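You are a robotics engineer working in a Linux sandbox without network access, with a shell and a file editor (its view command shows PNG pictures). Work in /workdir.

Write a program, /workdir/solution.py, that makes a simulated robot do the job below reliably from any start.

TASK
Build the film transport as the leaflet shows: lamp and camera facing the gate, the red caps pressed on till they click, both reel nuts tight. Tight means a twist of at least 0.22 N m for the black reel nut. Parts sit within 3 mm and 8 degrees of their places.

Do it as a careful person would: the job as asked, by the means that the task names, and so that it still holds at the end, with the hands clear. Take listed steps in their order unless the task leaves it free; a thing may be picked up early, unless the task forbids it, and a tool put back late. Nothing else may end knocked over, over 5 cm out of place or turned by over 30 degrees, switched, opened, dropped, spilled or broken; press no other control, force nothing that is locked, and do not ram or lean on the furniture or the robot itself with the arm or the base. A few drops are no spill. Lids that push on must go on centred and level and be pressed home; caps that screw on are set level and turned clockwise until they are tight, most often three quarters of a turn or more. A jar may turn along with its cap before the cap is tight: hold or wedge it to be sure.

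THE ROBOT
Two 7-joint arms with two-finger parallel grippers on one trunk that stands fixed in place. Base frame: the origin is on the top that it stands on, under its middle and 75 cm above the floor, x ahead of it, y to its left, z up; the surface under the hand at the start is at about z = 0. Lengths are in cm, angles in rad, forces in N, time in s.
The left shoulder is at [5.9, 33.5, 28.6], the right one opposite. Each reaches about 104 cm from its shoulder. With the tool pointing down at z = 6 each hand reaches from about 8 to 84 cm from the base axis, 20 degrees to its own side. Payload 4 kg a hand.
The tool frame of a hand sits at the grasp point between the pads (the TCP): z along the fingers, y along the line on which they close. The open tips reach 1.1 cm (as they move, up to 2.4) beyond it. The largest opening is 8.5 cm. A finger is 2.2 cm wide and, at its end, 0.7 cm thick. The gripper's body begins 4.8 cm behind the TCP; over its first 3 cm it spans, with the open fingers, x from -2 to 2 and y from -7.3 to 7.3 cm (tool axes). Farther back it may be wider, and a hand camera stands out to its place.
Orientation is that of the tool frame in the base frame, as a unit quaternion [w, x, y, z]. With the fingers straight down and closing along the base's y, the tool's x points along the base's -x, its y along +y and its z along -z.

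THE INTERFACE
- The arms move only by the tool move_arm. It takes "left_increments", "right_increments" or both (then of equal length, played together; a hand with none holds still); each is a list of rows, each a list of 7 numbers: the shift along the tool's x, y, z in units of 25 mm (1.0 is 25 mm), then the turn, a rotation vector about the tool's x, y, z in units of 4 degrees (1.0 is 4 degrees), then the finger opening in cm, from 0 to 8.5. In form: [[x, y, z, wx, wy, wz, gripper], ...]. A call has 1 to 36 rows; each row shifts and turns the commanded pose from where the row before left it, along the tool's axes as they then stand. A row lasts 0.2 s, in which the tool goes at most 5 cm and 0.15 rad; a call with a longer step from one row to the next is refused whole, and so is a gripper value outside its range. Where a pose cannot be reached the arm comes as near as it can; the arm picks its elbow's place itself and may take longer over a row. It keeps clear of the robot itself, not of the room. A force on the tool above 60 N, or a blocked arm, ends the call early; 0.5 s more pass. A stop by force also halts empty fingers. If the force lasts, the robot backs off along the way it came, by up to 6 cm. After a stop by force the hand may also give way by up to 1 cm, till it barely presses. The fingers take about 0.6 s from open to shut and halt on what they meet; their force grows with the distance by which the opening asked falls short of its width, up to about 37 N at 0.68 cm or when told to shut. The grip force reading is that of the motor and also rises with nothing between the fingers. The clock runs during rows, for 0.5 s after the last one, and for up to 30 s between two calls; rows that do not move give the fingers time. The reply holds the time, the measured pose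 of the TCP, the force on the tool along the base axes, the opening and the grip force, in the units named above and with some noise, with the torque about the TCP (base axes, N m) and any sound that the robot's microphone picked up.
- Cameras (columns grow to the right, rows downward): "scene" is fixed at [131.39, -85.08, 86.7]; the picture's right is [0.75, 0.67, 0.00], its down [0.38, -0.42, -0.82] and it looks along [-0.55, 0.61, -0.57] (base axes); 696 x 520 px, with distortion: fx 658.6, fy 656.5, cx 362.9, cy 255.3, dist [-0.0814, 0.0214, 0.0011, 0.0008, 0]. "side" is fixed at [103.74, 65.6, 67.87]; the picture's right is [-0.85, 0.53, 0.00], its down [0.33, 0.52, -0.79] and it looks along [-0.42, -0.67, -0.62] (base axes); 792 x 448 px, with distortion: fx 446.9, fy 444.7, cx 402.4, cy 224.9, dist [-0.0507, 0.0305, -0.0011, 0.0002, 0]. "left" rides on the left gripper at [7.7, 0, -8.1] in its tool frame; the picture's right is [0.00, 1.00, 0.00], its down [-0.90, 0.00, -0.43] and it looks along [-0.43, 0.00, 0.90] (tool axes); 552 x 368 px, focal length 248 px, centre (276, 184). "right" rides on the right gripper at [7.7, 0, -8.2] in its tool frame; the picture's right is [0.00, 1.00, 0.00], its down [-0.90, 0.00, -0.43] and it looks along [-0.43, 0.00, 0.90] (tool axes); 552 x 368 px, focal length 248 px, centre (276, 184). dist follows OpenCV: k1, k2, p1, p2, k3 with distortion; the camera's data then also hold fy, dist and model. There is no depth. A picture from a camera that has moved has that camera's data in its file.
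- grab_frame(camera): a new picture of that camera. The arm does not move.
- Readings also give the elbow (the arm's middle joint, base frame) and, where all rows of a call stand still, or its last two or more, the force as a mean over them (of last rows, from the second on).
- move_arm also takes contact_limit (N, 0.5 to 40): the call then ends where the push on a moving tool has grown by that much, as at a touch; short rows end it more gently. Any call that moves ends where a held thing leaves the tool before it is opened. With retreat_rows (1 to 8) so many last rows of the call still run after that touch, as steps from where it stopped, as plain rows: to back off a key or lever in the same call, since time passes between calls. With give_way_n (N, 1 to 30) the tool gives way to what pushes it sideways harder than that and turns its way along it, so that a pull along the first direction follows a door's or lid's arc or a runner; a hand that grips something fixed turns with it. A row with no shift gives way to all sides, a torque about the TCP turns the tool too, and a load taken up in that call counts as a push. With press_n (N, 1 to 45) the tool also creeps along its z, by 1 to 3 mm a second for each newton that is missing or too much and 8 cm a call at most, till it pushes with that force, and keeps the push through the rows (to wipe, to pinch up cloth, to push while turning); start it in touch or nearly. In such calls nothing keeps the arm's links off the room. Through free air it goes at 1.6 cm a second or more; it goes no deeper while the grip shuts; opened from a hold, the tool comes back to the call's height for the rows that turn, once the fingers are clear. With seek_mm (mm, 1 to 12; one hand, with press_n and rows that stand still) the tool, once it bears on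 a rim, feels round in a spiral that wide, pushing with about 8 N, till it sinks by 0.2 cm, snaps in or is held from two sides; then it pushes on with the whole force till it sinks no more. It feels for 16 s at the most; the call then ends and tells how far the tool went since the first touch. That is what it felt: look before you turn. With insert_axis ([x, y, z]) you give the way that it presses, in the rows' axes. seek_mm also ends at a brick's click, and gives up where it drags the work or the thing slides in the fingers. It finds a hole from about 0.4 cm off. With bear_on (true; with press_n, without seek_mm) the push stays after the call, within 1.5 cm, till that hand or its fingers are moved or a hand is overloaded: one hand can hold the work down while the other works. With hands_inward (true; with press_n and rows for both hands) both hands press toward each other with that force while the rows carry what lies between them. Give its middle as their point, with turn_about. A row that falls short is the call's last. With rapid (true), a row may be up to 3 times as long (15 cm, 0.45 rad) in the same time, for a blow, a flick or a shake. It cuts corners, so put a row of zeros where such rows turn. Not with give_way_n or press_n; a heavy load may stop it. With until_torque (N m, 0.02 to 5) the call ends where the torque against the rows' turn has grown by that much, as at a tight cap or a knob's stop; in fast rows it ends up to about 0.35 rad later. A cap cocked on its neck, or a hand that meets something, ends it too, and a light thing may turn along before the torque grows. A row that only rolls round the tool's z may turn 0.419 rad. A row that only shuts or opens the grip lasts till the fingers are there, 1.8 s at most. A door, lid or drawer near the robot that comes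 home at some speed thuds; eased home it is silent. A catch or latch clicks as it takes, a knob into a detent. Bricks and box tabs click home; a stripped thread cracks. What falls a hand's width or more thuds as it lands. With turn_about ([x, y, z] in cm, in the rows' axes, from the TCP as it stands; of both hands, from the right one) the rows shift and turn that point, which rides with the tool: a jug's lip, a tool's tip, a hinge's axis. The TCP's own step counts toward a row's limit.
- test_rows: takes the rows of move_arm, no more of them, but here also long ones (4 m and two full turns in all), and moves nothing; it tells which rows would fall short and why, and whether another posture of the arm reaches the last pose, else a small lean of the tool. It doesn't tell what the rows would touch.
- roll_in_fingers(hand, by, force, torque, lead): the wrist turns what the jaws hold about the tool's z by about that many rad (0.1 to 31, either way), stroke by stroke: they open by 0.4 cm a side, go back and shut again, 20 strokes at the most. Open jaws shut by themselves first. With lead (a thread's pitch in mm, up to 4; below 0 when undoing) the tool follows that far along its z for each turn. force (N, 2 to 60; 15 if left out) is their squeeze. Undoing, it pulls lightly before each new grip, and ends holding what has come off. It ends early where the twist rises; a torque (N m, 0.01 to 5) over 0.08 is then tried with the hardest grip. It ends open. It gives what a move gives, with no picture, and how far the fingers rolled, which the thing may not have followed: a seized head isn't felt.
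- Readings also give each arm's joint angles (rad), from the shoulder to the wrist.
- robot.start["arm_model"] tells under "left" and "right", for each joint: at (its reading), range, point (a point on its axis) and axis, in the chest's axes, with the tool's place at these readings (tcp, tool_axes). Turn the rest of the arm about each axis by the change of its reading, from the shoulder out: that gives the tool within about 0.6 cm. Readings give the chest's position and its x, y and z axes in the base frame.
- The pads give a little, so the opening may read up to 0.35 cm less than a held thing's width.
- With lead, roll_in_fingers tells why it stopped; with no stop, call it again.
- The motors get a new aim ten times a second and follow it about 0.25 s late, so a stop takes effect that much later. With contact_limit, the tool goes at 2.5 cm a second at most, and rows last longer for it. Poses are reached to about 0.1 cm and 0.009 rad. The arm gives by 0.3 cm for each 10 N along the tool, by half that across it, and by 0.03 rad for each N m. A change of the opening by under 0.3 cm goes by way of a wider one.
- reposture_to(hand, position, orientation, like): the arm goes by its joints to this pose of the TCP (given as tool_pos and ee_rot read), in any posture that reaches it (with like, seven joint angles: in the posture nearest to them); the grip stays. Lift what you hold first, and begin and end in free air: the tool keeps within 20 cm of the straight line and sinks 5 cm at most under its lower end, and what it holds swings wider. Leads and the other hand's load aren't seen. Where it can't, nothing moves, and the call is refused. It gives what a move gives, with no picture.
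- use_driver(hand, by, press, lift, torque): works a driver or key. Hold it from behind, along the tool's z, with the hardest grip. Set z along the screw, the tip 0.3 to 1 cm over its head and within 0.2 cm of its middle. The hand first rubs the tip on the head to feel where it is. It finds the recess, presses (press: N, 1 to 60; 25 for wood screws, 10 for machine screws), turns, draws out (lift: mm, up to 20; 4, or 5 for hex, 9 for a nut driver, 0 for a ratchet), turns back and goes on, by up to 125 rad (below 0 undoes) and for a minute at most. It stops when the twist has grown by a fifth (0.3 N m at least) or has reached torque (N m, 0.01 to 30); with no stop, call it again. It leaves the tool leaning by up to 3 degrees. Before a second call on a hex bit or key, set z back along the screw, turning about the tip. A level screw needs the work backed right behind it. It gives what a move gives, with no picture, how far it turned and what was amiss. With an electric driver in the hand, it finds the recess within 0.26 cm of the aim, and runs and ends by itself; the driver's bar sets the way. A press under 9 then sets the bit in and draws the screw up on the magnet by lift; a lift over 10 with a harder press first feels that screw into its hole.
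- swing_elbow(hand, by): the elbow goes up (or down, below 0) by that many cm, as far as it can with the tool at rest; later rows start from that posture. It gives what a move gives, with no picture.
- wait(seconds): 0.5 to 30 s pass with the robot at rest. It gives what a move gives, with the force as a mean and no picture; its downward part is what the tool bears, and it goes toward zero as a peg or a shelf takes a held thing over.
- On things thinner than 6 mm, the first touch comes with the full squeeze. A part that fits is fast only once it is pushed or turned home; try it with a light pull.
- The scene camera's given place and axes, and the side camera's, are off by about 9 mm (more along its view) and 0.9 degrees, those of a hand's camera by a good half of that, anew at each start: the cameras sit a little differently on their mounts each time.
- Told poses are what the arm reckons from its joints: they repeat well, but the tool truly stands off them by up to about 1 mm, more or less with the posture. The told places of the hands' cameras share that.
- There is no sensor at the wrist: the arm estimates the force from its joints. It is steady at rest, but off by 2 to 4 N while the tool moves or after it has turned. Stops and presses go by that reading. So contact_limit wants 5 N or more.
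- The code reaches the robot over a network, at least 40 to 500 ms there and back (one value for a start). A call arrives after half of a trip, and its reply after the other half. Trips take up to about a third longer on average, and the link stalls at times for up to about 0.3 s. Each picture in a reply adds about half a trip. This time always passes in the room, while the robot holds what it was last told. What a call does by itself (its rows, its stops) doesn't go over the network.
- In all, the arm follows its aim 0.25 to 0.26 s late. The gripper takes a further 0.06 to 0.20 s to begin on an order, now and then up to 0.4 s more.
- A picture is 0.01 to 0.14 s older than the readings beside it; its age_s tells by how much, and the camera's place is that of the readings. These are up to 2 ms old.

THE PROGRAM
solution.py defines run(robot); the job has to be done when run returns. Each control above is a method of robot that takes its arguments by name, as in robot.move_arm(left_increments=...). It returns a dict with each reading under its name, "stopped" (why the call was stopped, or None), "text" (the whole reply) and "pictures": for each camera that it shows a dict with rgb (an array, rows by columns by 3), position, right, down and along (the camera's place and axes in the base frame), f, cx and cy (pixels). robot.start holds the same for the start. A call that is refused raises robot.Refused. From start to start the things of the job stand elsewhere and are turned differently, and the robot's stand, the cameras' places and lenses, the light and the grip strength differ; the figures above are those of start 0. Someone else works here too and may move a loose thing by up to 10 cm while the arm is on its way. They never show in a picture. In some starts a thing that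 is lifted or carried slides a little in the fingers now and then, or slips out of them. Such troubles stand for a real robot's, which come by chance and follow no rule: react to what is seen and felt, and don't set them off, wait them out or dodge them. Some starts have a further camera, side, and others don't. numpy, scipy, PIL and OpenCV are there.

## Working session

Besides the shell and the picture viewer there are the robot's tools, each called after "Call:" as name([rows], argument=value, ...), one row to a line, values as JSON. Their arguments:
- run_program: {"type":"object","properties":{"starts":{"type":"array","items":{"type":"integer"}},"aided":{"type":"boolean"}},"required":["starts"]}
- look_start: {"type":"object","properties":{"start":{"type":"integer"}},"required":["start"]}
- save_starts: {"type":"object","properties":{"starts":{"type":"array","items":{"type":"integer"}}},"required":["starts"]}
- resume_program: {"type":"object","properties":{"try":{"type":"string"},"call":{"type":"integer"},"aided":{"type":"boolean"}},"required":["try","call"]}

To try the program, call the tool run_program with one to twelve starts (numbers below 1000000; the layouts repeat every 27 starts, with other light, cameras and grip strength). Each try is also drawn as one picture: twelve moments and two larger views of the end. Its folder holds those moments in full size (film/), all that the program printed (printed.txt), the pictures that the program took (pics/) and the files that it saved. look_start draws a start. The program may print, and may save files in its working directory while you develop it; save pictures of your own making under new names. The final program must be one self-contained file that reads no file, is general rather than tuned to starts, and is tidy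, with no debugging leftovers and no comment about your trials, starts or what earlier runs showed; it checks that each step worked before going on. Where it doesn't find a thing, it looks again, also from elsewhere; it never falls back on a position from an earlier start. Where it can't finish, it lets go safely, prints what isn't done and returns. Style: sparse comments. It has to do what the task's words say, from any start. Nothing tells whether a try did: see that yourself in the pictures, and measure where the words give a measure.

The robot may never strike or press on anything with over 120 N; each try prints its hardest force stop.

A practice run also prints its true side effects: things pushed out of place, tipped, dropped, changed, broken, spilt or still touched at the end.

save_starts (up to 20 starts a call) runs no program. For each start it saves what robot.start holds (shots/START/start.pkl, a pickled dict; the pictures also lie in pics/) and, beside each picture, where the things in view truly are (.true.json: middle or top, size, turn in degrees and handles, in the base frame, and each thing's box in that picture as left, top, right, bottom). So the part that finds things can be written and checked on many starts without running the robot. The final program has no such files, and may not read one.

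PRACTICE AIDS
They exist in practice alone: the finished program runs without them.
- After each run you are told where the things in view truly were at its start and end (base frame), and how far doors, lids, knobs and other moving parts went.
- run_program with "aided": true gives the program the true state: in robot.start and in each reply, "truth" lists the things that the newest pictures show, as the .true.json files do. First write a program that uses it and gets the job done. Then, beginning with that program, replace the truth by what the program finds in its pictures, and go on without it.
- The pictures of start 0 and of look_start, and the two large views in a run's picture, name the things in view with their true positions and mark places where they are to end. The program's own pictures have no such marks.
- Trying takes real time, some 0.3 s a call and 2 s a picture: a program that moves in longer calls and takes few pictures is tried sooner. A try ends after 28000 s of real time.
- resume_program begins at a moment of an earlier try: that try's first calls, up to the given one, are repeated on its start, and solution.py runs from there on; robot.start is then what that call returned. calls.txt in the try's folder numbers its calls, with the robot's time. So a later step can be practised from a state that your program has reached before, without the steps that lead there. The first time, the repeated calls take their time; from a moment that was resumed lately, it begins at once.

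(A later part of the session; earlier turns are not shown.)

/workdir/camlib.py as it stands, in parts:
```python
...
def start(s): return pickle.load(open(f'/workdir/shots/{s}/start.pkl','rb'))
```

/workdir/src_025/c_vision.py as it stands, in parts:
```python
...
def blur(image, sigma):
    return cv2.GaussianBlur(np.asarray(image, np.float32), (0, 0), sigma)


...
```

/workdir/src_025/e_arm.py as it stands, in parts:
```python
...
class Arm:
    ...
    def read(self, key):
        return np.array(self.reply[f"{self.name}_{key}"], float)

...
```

View /workdir/v/a.png

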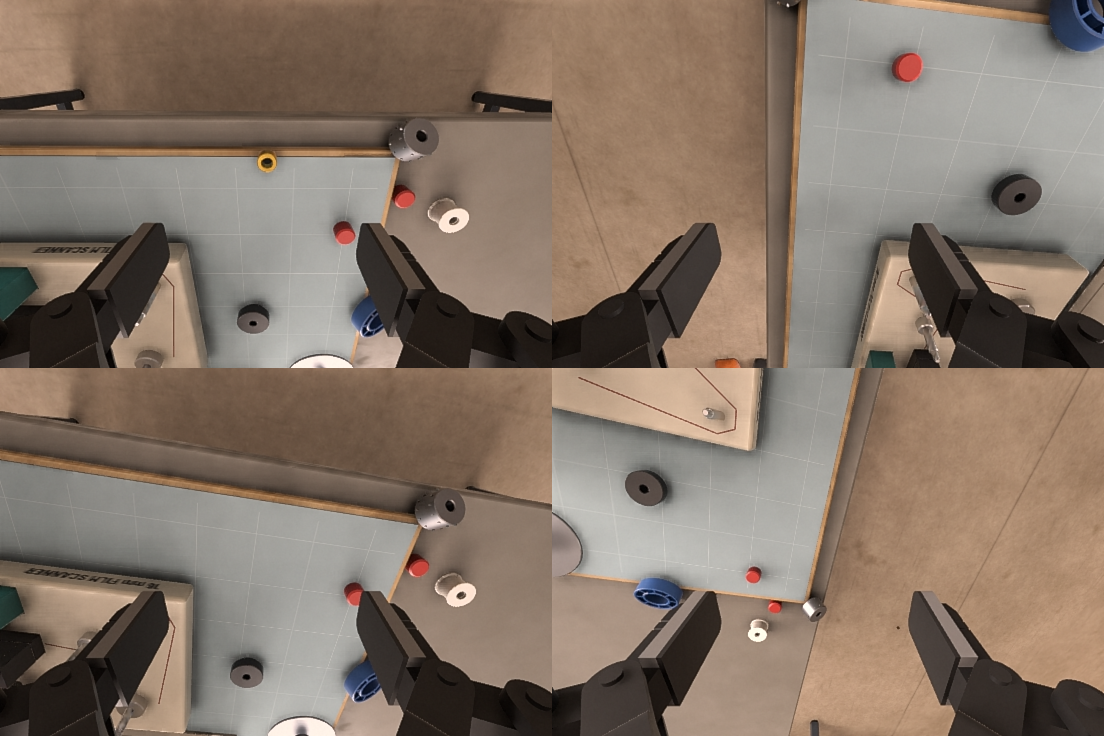

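```bash
cd /workdir && python3 - <<'E'
import glob,os
F=sorted([os.path.basename(f) for f in glob.glob('runs/027_start433/pics/*.png') if not os.path.basename(f).startswith('000')],key=lambda f:int(f.split('_')[0]))
L=open('runs/027_start433/calls.txt').read().split('\n'); G=[i for i,l in enumerate(L) if 'grab' in l]
i=G[F.index('247_right.png')]; print('\n'.join(L[i-5:i+14]))
E
grep -h -B4 "held thing left" runs/02[2-6]_*/all.txt | grep -v SETBACK | grep "held thing left" | sed -E 's/ F \[.*stopped in/ stopped in/' | cut -c1-150; cat src/f_plan.py
```

```text
206 440.9 s grab_frame
207 446.4 s move_arm
208 446.8 s test_rows
209 447.1 s test_rows
210 450.0 s move_arm
211 450.3 s grab_frame
212 452.0 s move_arm
213 456.2 s move_arm
214 457.5 s move_arm
215 459.3 s move_arm
216 460.5 s move_arm
217 461.8 s move_arm
218 463.8 s move_arm
219 465.4 s move_arm
220 469.4 s move_arm
221 469.7 s grab_frame
222 473.8 s move_arm
223 474.0 s grab_frame
224 478.2 s move_arm
[331|13m|p46] move_arm r {'right_increments': 6} [76.49 -2.41 11.95] stopped in row 6 (right hand): the held thing left the tool; the commanded pose i
[304|13m|p39] move_arm l {'left_increments': 9} [50.47 -7.98 14.35] stopped in row 9 (left hand): the held thing left the tool; the commanded pose is 
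[417|11m|p55] move_arm l {'left_increments': 5} [41.49 16.97 13.23] stopped in row 5 (left hand): the held thing left the tool; the commanded pose is 
[894|24m|p98] move_arm l {'left_increments': 18} [63.03 23.88 13.04] stopped in row 8 (left hand): the held thing left the tool; the commanded pose is
[140|5m|p25] move_arm r {'right_increments': 5} [ 70.72 -26.69 14.39] stopped in row 5 (right hand): the held thing left the tool; the commanded pose 
[464|13m|p58] move_arm l {'left_increments': 11} [54.84 33.22 14.05] stopped in row 1 (left hand): the held thing left the tool; the commanded pose is
[407|13m|p54] move_arm l {'left_increments': 6} [65.8 22.59 13.35] stopped in row 1 (left hand): the held thing left the tool; the commanded pose is n
[275|9m|p40] move_arm l {'left_increments': 29} [60.88 27.14 14.69] stopped in row 2 (left hand): the held thing left the tool; the commanded pose is 
[312|10m|p44] move_arm l {'left_increments': 6} [61.37 27.63 15.34] stopped in row 6 (left hand): the held thing left the tool; the commanded pose is 
[544|15m|p67] move_arm l {'left_increments': 7} [63.33 4.85 13.61] stopped in row 7 (left hand): the held thing left the tool; the commanded pose is n
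[504|14m|p64] move_arm l {'left_increments': 16} [64.58 26.67 13.04] stopped in row 2 (left hand): the held thing left the tool; the commanded pose is
[691|18m|p85] move_arm r {'right_increments': 10} [ 67.05 -31.38 13.29] stopped in row 2 (right hand): the held thing left the tool; the commanded pos
[1083|28m|p125] move_arm l {'left_increments': 9} [56.63 10.67 13.25] stopped in row 2 (left hand): the held thing left the tool; the commanded pose i
# ---------------------------------------------------------------- choosing a grasp

TRAVEL_HEIGHT = 10.5


@lru_cache(None)
def fingers(opening, wider=0.0):
    return Shape(*finger_solids(opening, wider), step=0.6)


def spins(step=15):
    return pose(rotation=rot(np.outer(rad(np.arange(0, 360, step)), Z)))


def likenesses(kind, T):
    """The poses that look the same as T."""
    if kind.round:
        T = T @ pose(rotation=rot(Z * np.arctan2(T[2, 1], T[2, 0] + 0.02))) @ spins()
    return np.reshape([T @ likeness for likeness in kind.likenesses], (-1, 4, 4))


@lru_cache(None)
def grasps(kind):
    """Tool poses in a part's frame, with the width held and a cost that grows as the hold gets slighter."""
    found = []
    for face, axis, cost in kind.holds:
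        closing, width, half = np.eye(3)[axis], 2 * face.half[axis], face.half[2 if axis < 2 else 0]
        tip, hand = tip_reach(width), fingers(width + 0.5)
        grid = [spaced(h, h / 4 + 1e-3) for h in face.half * (1 - closing)]
        spots = face.centre + np.array(list(itertools.product(*grid)))
        anchors, asides = ([0], [-0.9, -0.45, 0, 0.45, 0.9]) if half < 1.5 else ([1.1 - half, 0, half - 1.1], [0])
        depths = np.linspace(-0.3, min(half, 1.3), 9 if kind.round else 5)
        approaches = [X] if axis == 2 else rot(np.outer(rad(np.arange(-180, 180, 7.5)), closing)) @ -Z
        for z, way in itertools.product(approaches, [1] if kind.round else [1, -1]):
            axes = np.c_[np.cross(way * closing, z), way * closing, z]
            G = pose([face.centre + anchor * Z + axes @ (aside, 0, depth - tip)
                      for anchor, aside, depth in itertools.product(anchors, asides, depths)], axes)
            local = moved(inverse(G), spots)
            inside = np.minimum(1.1 - np.abs(local[..., 0]), tip - local[..., 2])
            share = ramp(inside, 0, 0.4).mean(1) * max(1, half / 1.3) * max(1, face.half[int(axis != 1)] / 0.9)
            free = hand.distance(moved(inverse(G), kind.shape.skin[::2])).min(1) > 0.1
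            off_centre = np.abs(local[..., 0].mean(1)) * (1 if half < 1.5 else 0.4)
            costs = cost + 2.5 * np.maximum(1 - share, 0) + np.interp(off_centre, (0, 0.45, 0.9), (0, 0.4, 3))
            found += [(T, width, c) for T, c in zip(G[free & (share > 0.25)], costs[free & (share > 0.25)])]
    return [np.array(column) for column in zip(*found)]


def leaflet_gap(bench, arm, T):
    leaflet, (elbow, wrist) = bench.fixtures()[1], arm.joints(T, np.c_[[-0.45, 0, 0.45]])
    links = np.r_[np.linspace(arm.shoulder, elbow, 15), np.linspace(elbow, wrist, 12)]
    hand = moved(T, np.r_[HAND_BODY.skin, fingers(OPEN).skin])
    return min(leaflet.distance(links).min() - 5, leaflet.distance(hand).min())


class Clutter:
    """What a hand has to keep clear of."""

    def __init__(self, bench, *but):
        self.bench, self.ground = bench, bench.ground(0.15)
        self.points = np.concatenate([moved(body.pose, body.shape.skin) for body in bench.bodies(*but)])

    def crowding(self, arm, T, width, spares=(2.0, 0.9, 0.5)):
        """A cost for gripping or letting go at a pose, and the opening to come and go with."""
        points = moved(inverse(T), self.points[np.linalg.norm(self.points - T[:3, 3], axis=1) < 17])
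        body = min(HAND_BODY.distance(points).min(initial=9), self.ground.distance(moved(T, HAND_BODY.skin)).min(),
                   leaflet_gap(self.bench, arm, T) - 0.7)
        if body < 0.5:
            return np.inf, OPEN
        points = points[(np.abs(points[:, 1]) < 9) & (np.abs(points[:, 0]) < 7)]
        points = np.concatenate([points - rise * T[2, :3] for rise in (0, 1.2, 3)])
        choices = []
        for extra, spare in enumerate(spares):
            hand = fingers(width, min(spare, OPEN - width))
            gap, ground = hand.distance(points).min(initial=9), self.ground.distance(moved(T, hand.skin)).min()
            cost = 0.8 * extra ** 2 + 2 * ramp(gap, 0.7, 0.1) ** 2 + ramp(body, 2, 0.5)
            cost += np.interp(ground, (0, 0.1, 0.25), (5, 1, 0))
            choices.append((cost if gap > 0.12 and ground > 0 else np.inf, min(width + spare, OPEN)))
            if cost < 0.8 * (extra + 1) ** 2:
                break
        return min(choices)


@dataclass
class Transfer:
    """One arm's way to take a part and set it down at `goal`."""
    arm: Arm
    part: Part
    cost: float
    grasp: np.ndarray
    width: float
    likeness: np.ndarray
    goal: np.ndarray
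    openings: list


def plan_transfer(arm, part, goals, clutter, reaches, goal_costs=0.0, most_lean=1.0, variety=0.0, limit=np.inf):
    """The cheapest transfer to any of the goal poses, or None. Only promising grasps get the costly checks."""
    G, widths, costs = grasps(part.kind)
    ends, tables, openings = (likenesses(part.kind, part.pose), goals), [], ({}, {})
    for poses, extra, lean in zip(ends, (0.0, goal_costs), (1.0, most_lean)):
        table = np.full((len(poses), len(G)), np.inf)
        i, g = np.nonzero((poses[:, 2, :3] @ G[:, :3, 2].T < -np.cos(lean)) & np.isfinite(costs))
        T = poses[i] @ G[g]
        corners = [np.c_[np.full(len(g), x), y * (widths[g] / 2 + 0.75), tip_reach(widths[g])]
                   for x in (-1.1, 1.1) for y in (-1, 1)]
        aground = clutter.ground.distance(moved(T, np.stack(corners, 1))).min(1) < 0
        table[i, g] = np.where(aground, np.inf, arm.strain(T) + arm.misgivings(T))
        tables.append(table + (extra + np.random.uniform(0, variety, len(poses)))[:, None])
        costs = np.where(np.isfinite(table.min(0)), costs, np.inf)
    for _ in range(2500):
        totals = costs + tables[0].min(0) + tables[1].min(0)
        g = totals.argmin()
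        if not totals[g] < limit:
            return None
        picks = [table[:, g].argmin() for table in tables]
        for i, poses, table, opening in zip(picks, ends, tables, openings):
            if (i, g) not in opening:
                cost, opening[i, g] = clutter.crowding(arm, poses[i] @ G[g], widths[g])
                table[i, g] += cost
                break
        else:
            short = [end for end in (0, 1) if not reaches(arm, ends[end][picks[end]] @ G[g])]
            if not short:
                return Transfer(arm, part, totals[g], G[g], widths[g], inverse(part.pose) @ ends[0][picks[0]],
                                goals[picks[1]], [opening[i, g] for i, opening in zip(picks, openings)])
            for end in short:
                failed = ends[end][picks[end]] @ G[g]
                alike = np.einsum("sab,gbc,ac->sg", ends[end][:, :3, :3], G[:, :3, :3], failed[:3, :3], optimize=True)
                tables[end][alike > 1 + 2 * np.cos(rad(12))] = np.inf


def best_transfer(arms, part, goals, clutter, limit=np.inf, **limits):
    best = None
    for arm in sorted(arms, key=lambda arm: -arm.side * part.position[1]):
        best = plan_transfer(arm, part, goals, clutter, limit=best.cost - 0.3 if best else limit, **limits) or best
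    return best


def free_spots(bench, part, near):
    """Roomy spots on the mat close to a point, with their costs."""
    spots = moved(bench.deck, box((-9, 14), 29, (MAT_TOP + 0.5, MAT_TOP + 0.5)).skin(2.0))
    room = np.min([body.distance(spots) for body in bench.bodies(part)], 0) - part.shape.size
    costs = np.linalg.norm(spots - near, axis=1) / 12 + 2 * ramp(room, 5, 1) + 20 * np.maximum(1 - room, 0)
    found = []
    for _ in range(5):
        found.append((spots[costs.argmin()], costs.min()))
        costs[np.linalg.norm(spots - found[-1][0], axis=1) < 6] = np.inf
    return found


def awkwardness(arms, clutter, T):
    """A cost for coming at a lying part from its top end, as it takes to stand it up."""
    way = unit(-T[:3, 2] * (1, 1, 0))
    hands = [(arm, hand_pose(T[:3, 3] + 2.5 * (Z - way), np.arctan2(way[1], way[0]) + flip, np.cross(way, Z) * rad(50)))
             for arm in arms for flip in (0, np.pi)]
    costs = [arm.strain(H) + clutter.crowding(arm, H, 3.0)[0] for arm, H in hands if arm.strain(H) < 7]
    return min(costs, default=np.inf)


def staging_point(bench, part):
    """A point beside the deck that the arm on a part's side reaches from all round."""
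    middle = bench.deck[1, 3]
    return np.array([min(part.position[0], 54), middle + 26 * np.sign(part.position[1] - middle), 0])


def plan_set_down(arms, bench, part, rests, **limits):
    """A transfer to a free spot on the mat. A small or flat part may have to be let go just above it."""
    clutter, goals, costs = Clutter(bench, part), [], []
    heights = {0: 0, 0.35: 0.7, 0.7: 1.4} if part.shape.size < 1.8 else {0: 0, 0.6: 4} if part.kind is PLATE else {0: 0}
    spots = free_spots(bench, part, staging_point(bench, part))
    for (spot, cost), rest, spin in itertools.product(spots, rests, spins(20)):
        goal = likenesses(part.kind, standing(part.kind, spot[:2], spin[:3, :3] @ rest, MAT_TOP))
        if abs(rest[2, 2]) < 0.5:
            cost += awkwardness(arms, clutter, goal[0])
        for T, height in itertools.product(goal[::12 if part.kind.round else 1], heights):
            if np.isfinite(cost):
                goals.append(shifted(T, height * Z))
                costs.append(cost + heights[height])
    if goals:
        return best_transfer(arms, part, np.array(goals), clutter, goal_costs=np.array(costs), **limits)


def plan_step(arms, bench, part, place, fair_cost, **limits):
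    """The next transfer, if there is one, and whether it fits the part.

    Where that is too hard, it stands the part up, lays it handily, or clears it or a neighbour away.
    """
    upright, *others = rest_turns(part.kind)
    stages = [[upright], [rest for rest in others if abs(rest[2, 2]) < 0.5]][part.kind is PLATE:]
    for limit in (fair_cost, np.inf):
        transfer = best_transfer(arms, part, likenesses(part.kind, bench.deck @ place.pose), Clutter(bench, part),
                                 limit, most_lean=1.0 if part.kind is PLATE else 0.6, **limits)
        if transfer:
            return transfer, True
        for rests in stages:
            transfer = plan_set_down(arms, bench, part, rests, limit=limit, **limits)
            if transfer:
                return transfer, False
    gaps = {other: other.distance(moved(part.pose, 0.9 * part.shape.skin)).min() for other in bench.loose()}
    for other in sorted(gaps, key=gaps.get):
        if not transfer and other.kind.holds and gaps[other] < 3:
            transfer = plan_set_down(arms, bench, other, rest_turns(other.kind)[other.kind is PLATE:], **limits)
    return transfer, False


def plan_nudge(arms, bench, part, variety):
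    """An arm, a pose for its shut fingers and the shift with which they push a part into the open, or None."""
    clutter, skin, hand = Clutter(bench, part), moved(part.pose, part.shape.skin), fingers(0.0)
    bodies, best, least = bench.bodies(part), None, np.inf
    centre = np.r_[moved(part.pose, part.shape.solids[0].centre)[:2], skin[:, 2].min()]
    for yaw in rad(np.arange(0, 360, 15)):
        across, way, _ = rot(Z * yaw).T
        gaps = [min(body.distance(skin + 0.3 * Z + length * way).min() for body in bodies) for length in range(6)]
        for arm, lean, aside in itertools.product(arms, (0, 0.3), (0, -0.7, 0.7)):
            outward = rot(Z * arm.bearing(part.pose)) @ -Y
            tip = hand_pose(centre + aside * across + (0.25 + lean) * Z, yaw, lean * outward)
            starts = shifted(tip @ pose(-tip_reach(0) * Z), np.outer(np.arange(0, 8, 0.15), -way))
            start = starts[np.argmax(hand.distance(moved(inverse(starts), skin)).min(1) > 0.25)]
            for length, T in itertools.product((2, 3, 5), start @ spins(180)):
                beyond = part.position + (length + 0.6 * part.shape.size) * way
                falls = TABLE.distance(moved(inverse(bench.origin), beyond) * (1, 1, 0)) > 0
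                blocked = min(gaps[:length + 1]) < min(gaps[0], 0.2) - 0.05
                if falls or blocked or bench.level(beyond) != bench.level(centre):
                    continue
                cost = 6 * ramp(gaps[length], 3, 0) + np.linalg.norm(beyond - staging_point(bench, part)) / 2
                cost += length / 4 + abs(aside) + arm.strain(T) + arm.misgivings(T) + np.random.uniform(0, variety)
                for shift in range(length + 1):
                    if cost < least:
                        cost += clutter.crowding(arm, shifted(T, shift * way), 0.0, (0.0,))[0] / 2
                if cost < least:
                    best, least = (arm, T, (length + 0.25) * way), cost
    return best
```

```bash
cd /workdir && cmp solution.py solution_027.py && cat > solution.py <<'E'
def run(robot):
    import cv2
    print("\n".join(l for l in robot.start["text"].split("\n") if not l.startswith(("left", "chest"))))
    for i in range(4):
        r = robot.grab_frame(camera="right")
        cv2.imwrite(f"probe{i}.png", r["pictures"]["right"]["rgb"][..., ::-1])
    print([l for l in robot.wait(seconds=1)["text"].split("\n") if "heard" in l])
E
```

```text
(no output)
```

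Call:
resume_program(try="027_start433", call=216)

```text
start 433: the program ran to its end; ended at 464 s after 5 calls; force stops 0; side effects: filmdeck spacer1 is still touched; picture: runs/028_start433/film.png
truly, at the start (base frame, cm): reel platter middle [38.6, -32.7, 2.0], turned -107.0 degrees; yellow film core middle [65.7, 36.1, 0.8], turned 9.0 degrees; brass spacer middle [69.7, -25.7, 1.6], turned -112.0 degrees; white guide roller middle [64.2, -42.5, 1.0], turned 106.0 degrees; reel platter middle [40.5, 32.1, 1.8], turned 5.0 degrees; blue film core middle [51.4, -37.5, 1.7], turned 83.0 degrees; brass spacer middle [41.5, 16.8, 1.6], turned -30.0 degrees; white guide roller middle [71.7, 25.9, 1.5], turned -79.0 degrees; green cleaning roller middle [65.2, 10.1, 2.1], turned -76.0 degrees; film sprocket middle [71.5, -37.2, 1.6], turned 5.0 degrees; film gate middle [65.9, -1.1, 3.4], turned -142.0 degrees; pressure plate middle [69.4, 13.2, 1.5], turned -93.0 degrees; lamp house middle [68.6, -30.5, 3.4], turned 14.0 degrees; scanner camera middle [57.1, 34.2, 2.4], turned -28.0 degrees; black reel nut middle [51.0, -24.0, 1.8], turned 90.0 degrees; black reel nut middle [49.2, 34.7, 0.7], turned 136.0 degrees
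truly, at the end (base frame, cm): reel platter middle [38.6, -32.7, 2.0], turned -107.0 degrees; yellow film core middle [65.7, 36.1, 0.8], turned 9.0 degrees; brass spacer middle [58.4, -15.8, 11.0], turned -98.0 degrees; white guide roller middle [64.2, -42.5, 1.0], turned 106.0 degrees; reel platter middle [40.5, 32.1, 1.8], turned 5.0 degrees; blue film core middle [51.4, -37.5, 1.7], turned 83.0 degrees; brass spacer middle [58.6, 9.6, 4.6], turned -76.0 degrees; white guide roller middle [71.7, 25.9, 1.5], turned -79.0 degrees; green cleaning roller middle [65.2, 10.1, 2.1], turned -76.0 degrees; film sprocket middle [71.5, -37.2, 1.6], turned 5.0 degrees; film gate middle [54.8, -3.0, 5.4], turned -90.0 degrees; pressure plate middle [54.8, -3.0, 7.2], turned 90.0 degrees; lamp house middle [59.1, -3.1, 5.4], turned 90.0 degrees; scanner camera middle [47.3, -3.0, 5.5], turned 90.0 degrees; black reel nut middle [51.0, -24.0, 1.8], turned 90.0 degrees; black reel nut middle [49.2, 34.7, 0.7], turned 136.0 degrees
time_s: 459.9
right_tool_pos: [58.54, -15.77, 12.96]
right_ee_rot: [0.001, 0.992, 0.129, 0.001]
right_force: [-0.1, 0.3, -1.3]
right_mean force: [-0.51, 0.36, -1.5]
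right_wrist_torque: [-0.13, -0.04, -0.23]
right_grip_width: 1.47
right_grasp_force: 27.1
right_joint angles: [0.29, 0.735, -0.047, 1.37, 0.04, 1.037, -0.086]
right_elbow: [33.1, -25.49, 59.79]
right joints allow a turn about the tool's z of: [3.665, -3.84]
[]
```

```bash
cd /workdir && cp solution_027.py solution.py; ls runs | tail -2; python3 - <<'E'
import cv2,numpy as np,glob
ims=[cv2.imread(f) for f in sorted(glob.glob('runs/028*/probe*.png'))]
cv2.imwrite('v/a.png',np.vstack([np.hstack(ims[:2]),np.hstack(ims[2:])]))
E
```

```text
027_start455
028_start433
```

View /workdir/v/a.png

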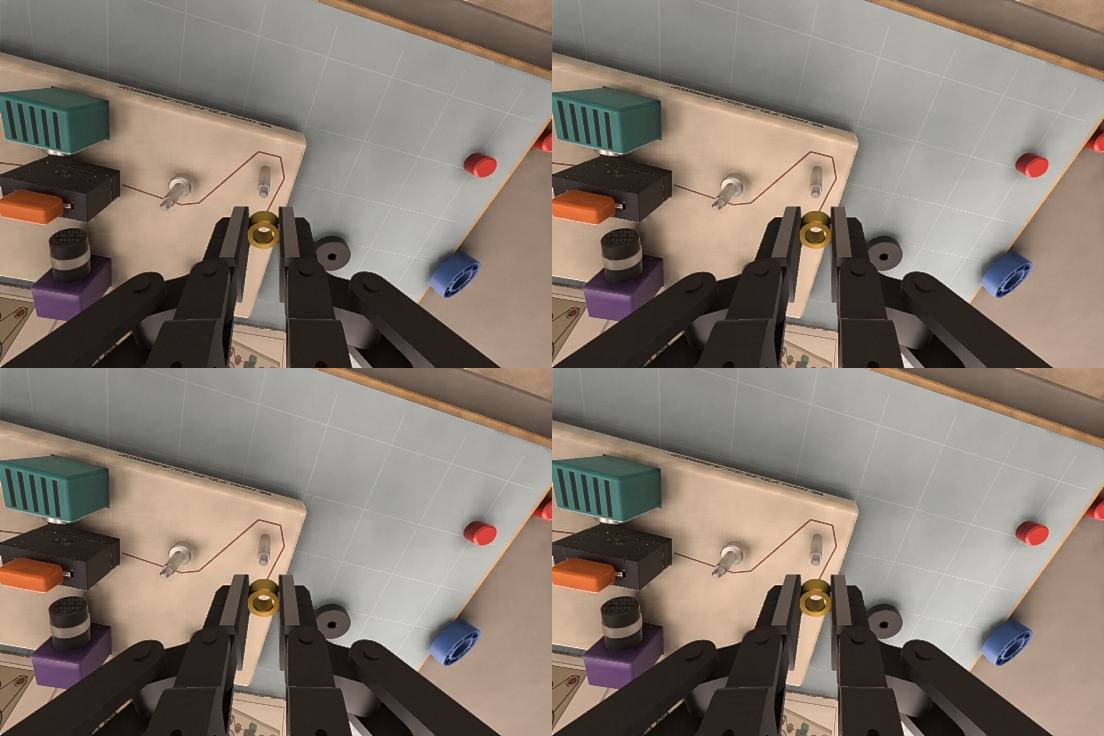

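```bash
cd /workdir && for r in 026_start424 026_start430; do grep -m1 -B3 -A9 "held thing left" runs/$r/all.txt | sed -E 's/ F \[.*\] w/ w/; s/J \[[^]]*\]//' | cut -c1-170; echo; done; grep -h "gripped 1\.[456].* 1.6$" runs/02[56]*/out.txt | sed 's/.*gripped//' | tr '\n' ';'; echo; for d in runs/027_*; do echo "$d roll $(grep -c roll_in $d/calls.txt) printed $(wc -c < $d/printed.txt)"; done
python3 - <<'E'
import cv2,numpy as np,glob
ims=[]
for d in sorted(glob.glob('runs/027_*')):
    im=cv2.imread(sorted(glob.glob(d+'/film/*.png'))[-1]); h=cv2.cvtColor(im,cv2.COLOR_BGR2HSV)
    m=((h[...,0]>122)&(h[...,0]<160)&(h[...,1]>80)&(h[...,2]>35)).astype('f4'); m=cv2.blur(m,(15,15)); y,x=np.unravel_index(m.argmax(),m.shape)
    s=im.shape[1]/696; c=cv2.getRectSubPix(im,(int(190*s),int(160*s)),(float(x+16*s),float(y+22*s))); c=cv2.resize(c,(475,400),interpolation=cv2.INTER_CUBIC); cv2.putText(c,d[-3:],(4,20),0,.7,(0,255,255),2); ims.append(c)
cv2.imwrite('v/a.png',np.vstack([np.hstack(ims[i:i+4]) for i in range(0,12,4)]))
E
```

```text
[405|13m|p54] move_arm l {'left_increments': 1} [65.82 22.89 3.9 ] w 2.52  
[405|13m|p54] gripped 2.52 2.5
[407|13m|p54] move_arm l {'left_increments': 5} [65.75 22.81 13.29] w 0.0  
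[407|13m|p54] move_arm l {'left_increments': 6} [65.8 22.59 13.35] w 0.0  stopped in row 1 (left hand): the held thing left the tool; the commanded pose is now the measur
[407|13m|p54] SETBACK the left arm stopped: stopped in row 1 (left hand): the held thing left the tool; the commanded pose is now the measured one
[409|13m|p54] move_arm l {'left_increments': 1} [65.78 22.8 13.32] w 3.49  
[410|13m|p54] move_arm l {'left_increments': 3} [65.77 22.8 13.31] w 8.52  
[410|13m|p54] resync [-0.03 0.21 -0.04 0. -0. 0. ]
[412|13m|p54] move_arm l {'left_increments': 4} [65.83 22.58 13.41] w 8.52  
[412|13m|p54] ===== white roller on the left corner pin
[416|13m|p54] move_arm l {'left_increments': 15} [65.41 21.06 13.03] w 8.52  
[420|13m|p55] move_arm l {'left_increments': 16} [65.75 22.58 13.03] w 8.52  
[424|13m|p56] move_arm l {'left_increments': 16} [66.02 24.11 13.01] w 8.52  

[501|14m|p64] gripped 2.56 2.5
[501|14m|p64] rearrange white roller [65.12 19.02 2.1 ] [ 0. -0. -1.] 11
[503|14m|p64] move_arm l {'left_increments': 6} [64.54 26.84 12.99] w 2.44  heard: thud
[504|14m|p64] move_arm l {'left_increments': 16} [64.58 26.67 13.04] w 0.0  stopped in row 2 (left hand): the held thing left the tool; the commanded pose is now the meas
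[504|14m|p64] SETBACK the left arm stopped: stopped in row 2 (left hand): the held thing left the tool; the commanded pose is now the measured one
[505|14m|p64] move_arm l {'left_increments': 1} [64.51 26.63 12.83] w 3.6  
[507|14m|p64] move_arm l {'left_increments': 3} [64.51 26.62 12.82] w 8.52  
[507|14m|p64] resync [-0.07 -0.05 -0.22 0. 0. 0. ]
[509|14m|p64] move_arm l {'left_increments': 4} [64.56 26.71 13.09] w 8.52  
[509|14m|p64] ===== white roller on the left corner pin
[512|14m|p64] move_arm l {'left_increments': 10} [64.6 30.16 13.06] w 8.52  
[516|15m|p65] move_arm l {'left_increments': 16} [64.49 28.61 13.01] w 8.52  
[521|15m|p66] move_arm l {'left_increments': 16} [64.3 26.93 12.99] w 8.52  

 1.47 1.6; 1.56 1.6; 1.47 1.6; 1.57 1.6; 1.57 1.6; 1.48 1.6; 1.6 1.6; 1.57 1.6; 1.57 1.6; 1.6 1.6; 1.5 1.6; 1.48 1.6; 1.56 1.6; 1.58 1.6; 1.49 1.6; 1.48 1.6; 1.56 1.6; 1.47 1.6; 1.59 1.6; 1.6 1.6; 1.48 1.6; 1.48 1.6; 1.57 1.6; 1.48 1.6; 1.48 1.6; 1.52 1.6; 1.56 1.6; 1.59 1.6; 1.48 1.6; 1.6 1.6; 1.57 1.6; 1.6 1.6; 1.5 1.6; 1.57 1.6; 1.48 1.6; 1.47 1.6; 1.57 1.6; 1.59 1.6; 1.56 1.6; 1.48 1.6; 1.48 1.6; 1.6 1.6; 1.56 1.6; 1.61 1.6; 1.47 1.6; 1.61 1.6; 1.51 1.6; 1.48 1.6; 1.48 1.6; 1.52 1.6; 1.56 1.6; 1.57 1.6; 1.47 1.6;
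runs/027_start433 roll 0 printed 558
runs/027_start434 roll 6 printed 0
runs/027_start435 roll 6 printed 0
runs/027_start437 roll 6 printed 0
runs/027_start438 roll 6 printed 0
runs/027_start441 roll 6 printed 0
runs/027_start443 roll 6 printed 0
runs/027_start445 roll 6 printed 0
runs/027_start446 roll 6 printed 0
runs/027_start447 roll 6 printed 0
runs/027_start450 roll 6 printed 0
runs/027_start455 roll 6 printed 0
```

View /workdir/v/a.png

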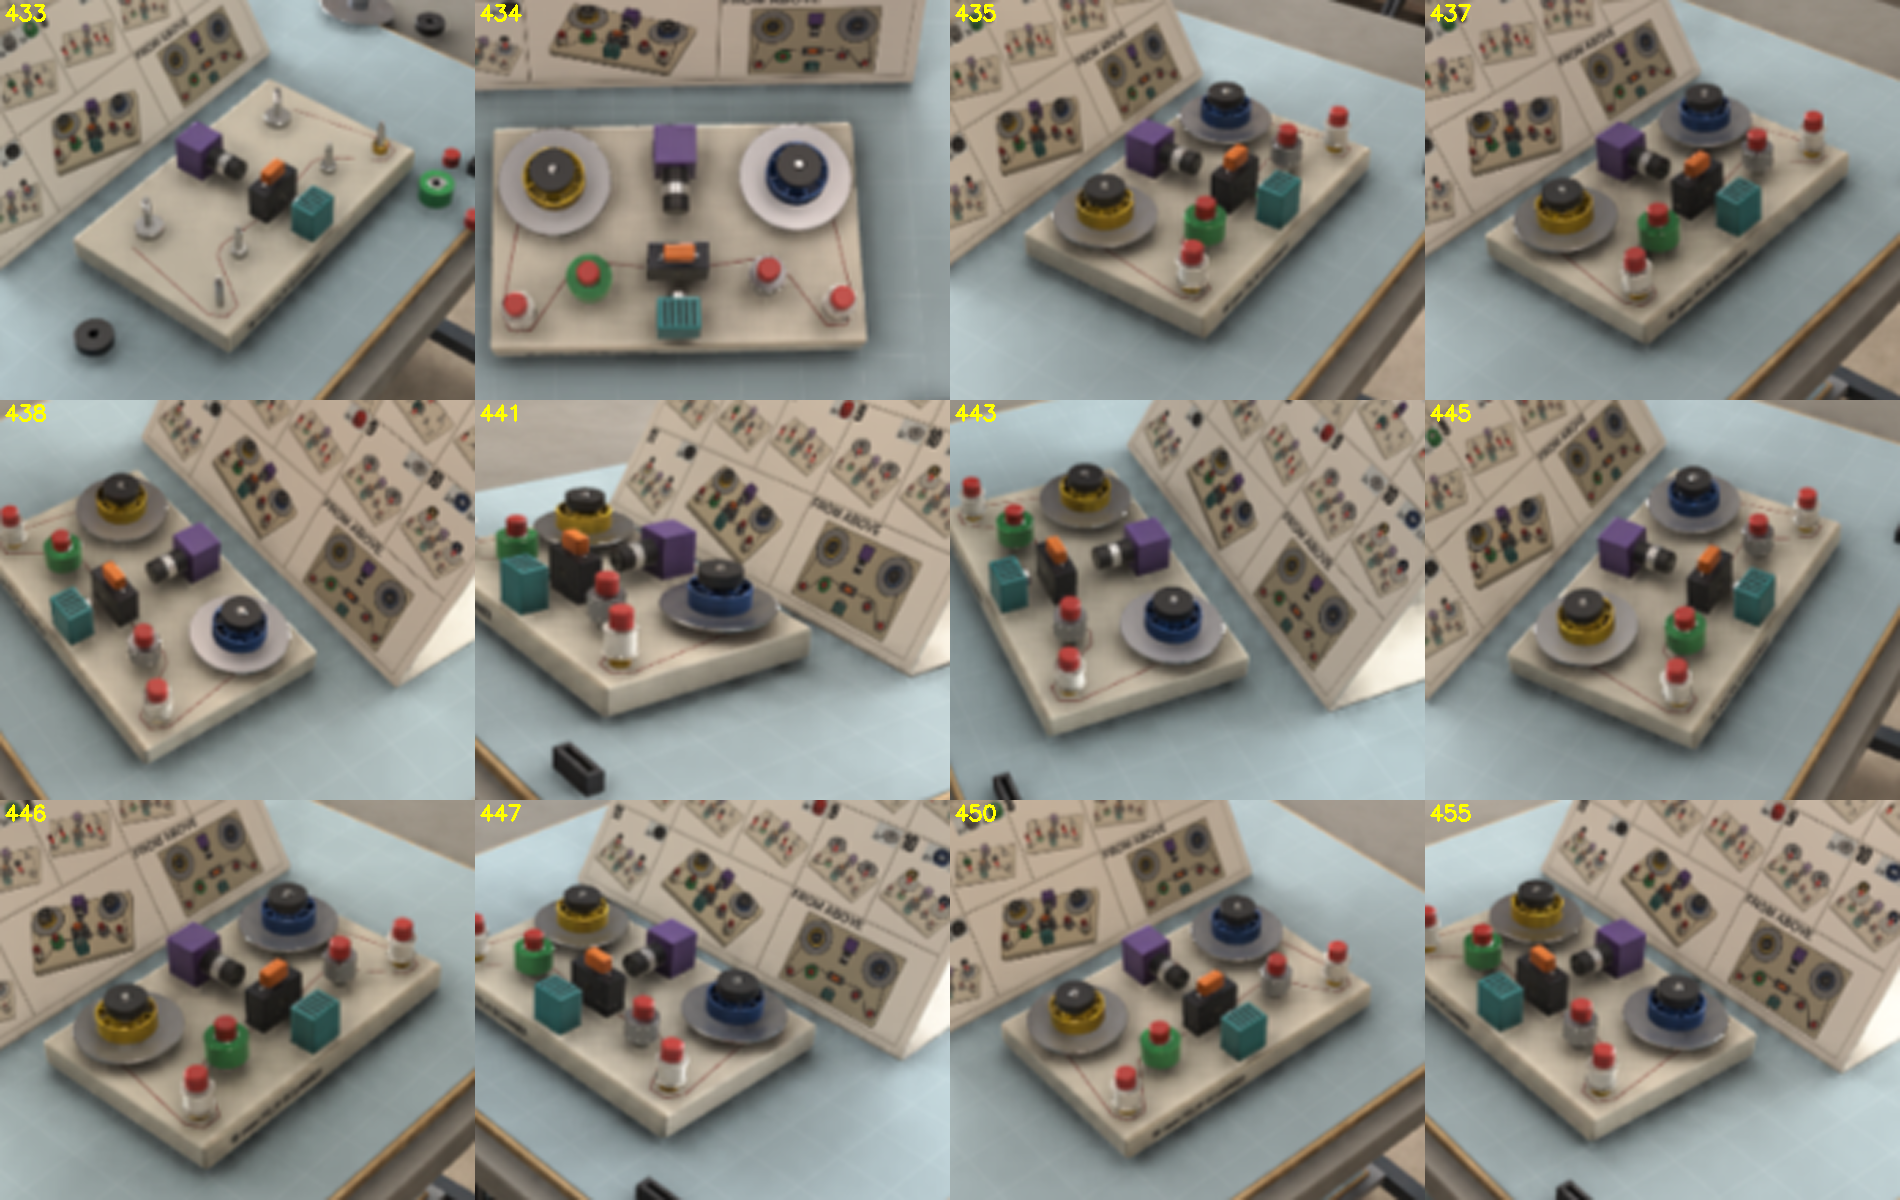

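```bash
cd /workdir && cmp solution.py solution_027.py && echo same; cat > caps.py <<'E'
import cv2,numpy as np,glob,sys
ims=[]
for d in sorted(sum((glob.glob('runs/'+a) for a in sys.argv[1:]),[])):
    im=cv2.imread(sorted(glob.glob(d+'/film/*.png'))[-1]); h=cv2.cvtColor(im,cv2.COLOR_BGR2HSV)
    m=((h[...,0]>122)&(h[...,0]<160)&(h[...,1]>80)&(h[...,2]>35)).astype('f4'); m=cv2.blur(m,(15,15)); y,x=np.unravel_index(m.argmax(),m.shape)
    s=im.shape[1]/696; c=cv2.getRectSubPix(im,(int(230*s),int(150*s)),(float(x),float(y+22*s))); c=cv2.resize(c,(460,300),interpolation=cv2.INTER_CUBIC); cv2.putText(c,d[-3:],(4,20),0,.7,(0,255,255),2); ims.append(c)
ims+=[ims[0]*0]*(-len(ims)%4); cv2.imwrite('v/a.png',np.vstack([np.hstack(ims[i:i+4]) for i in range(0,len(ims),4)]))
E
python3 caps.py 027_start441 027_start447 027_start455
```

```text
same
```

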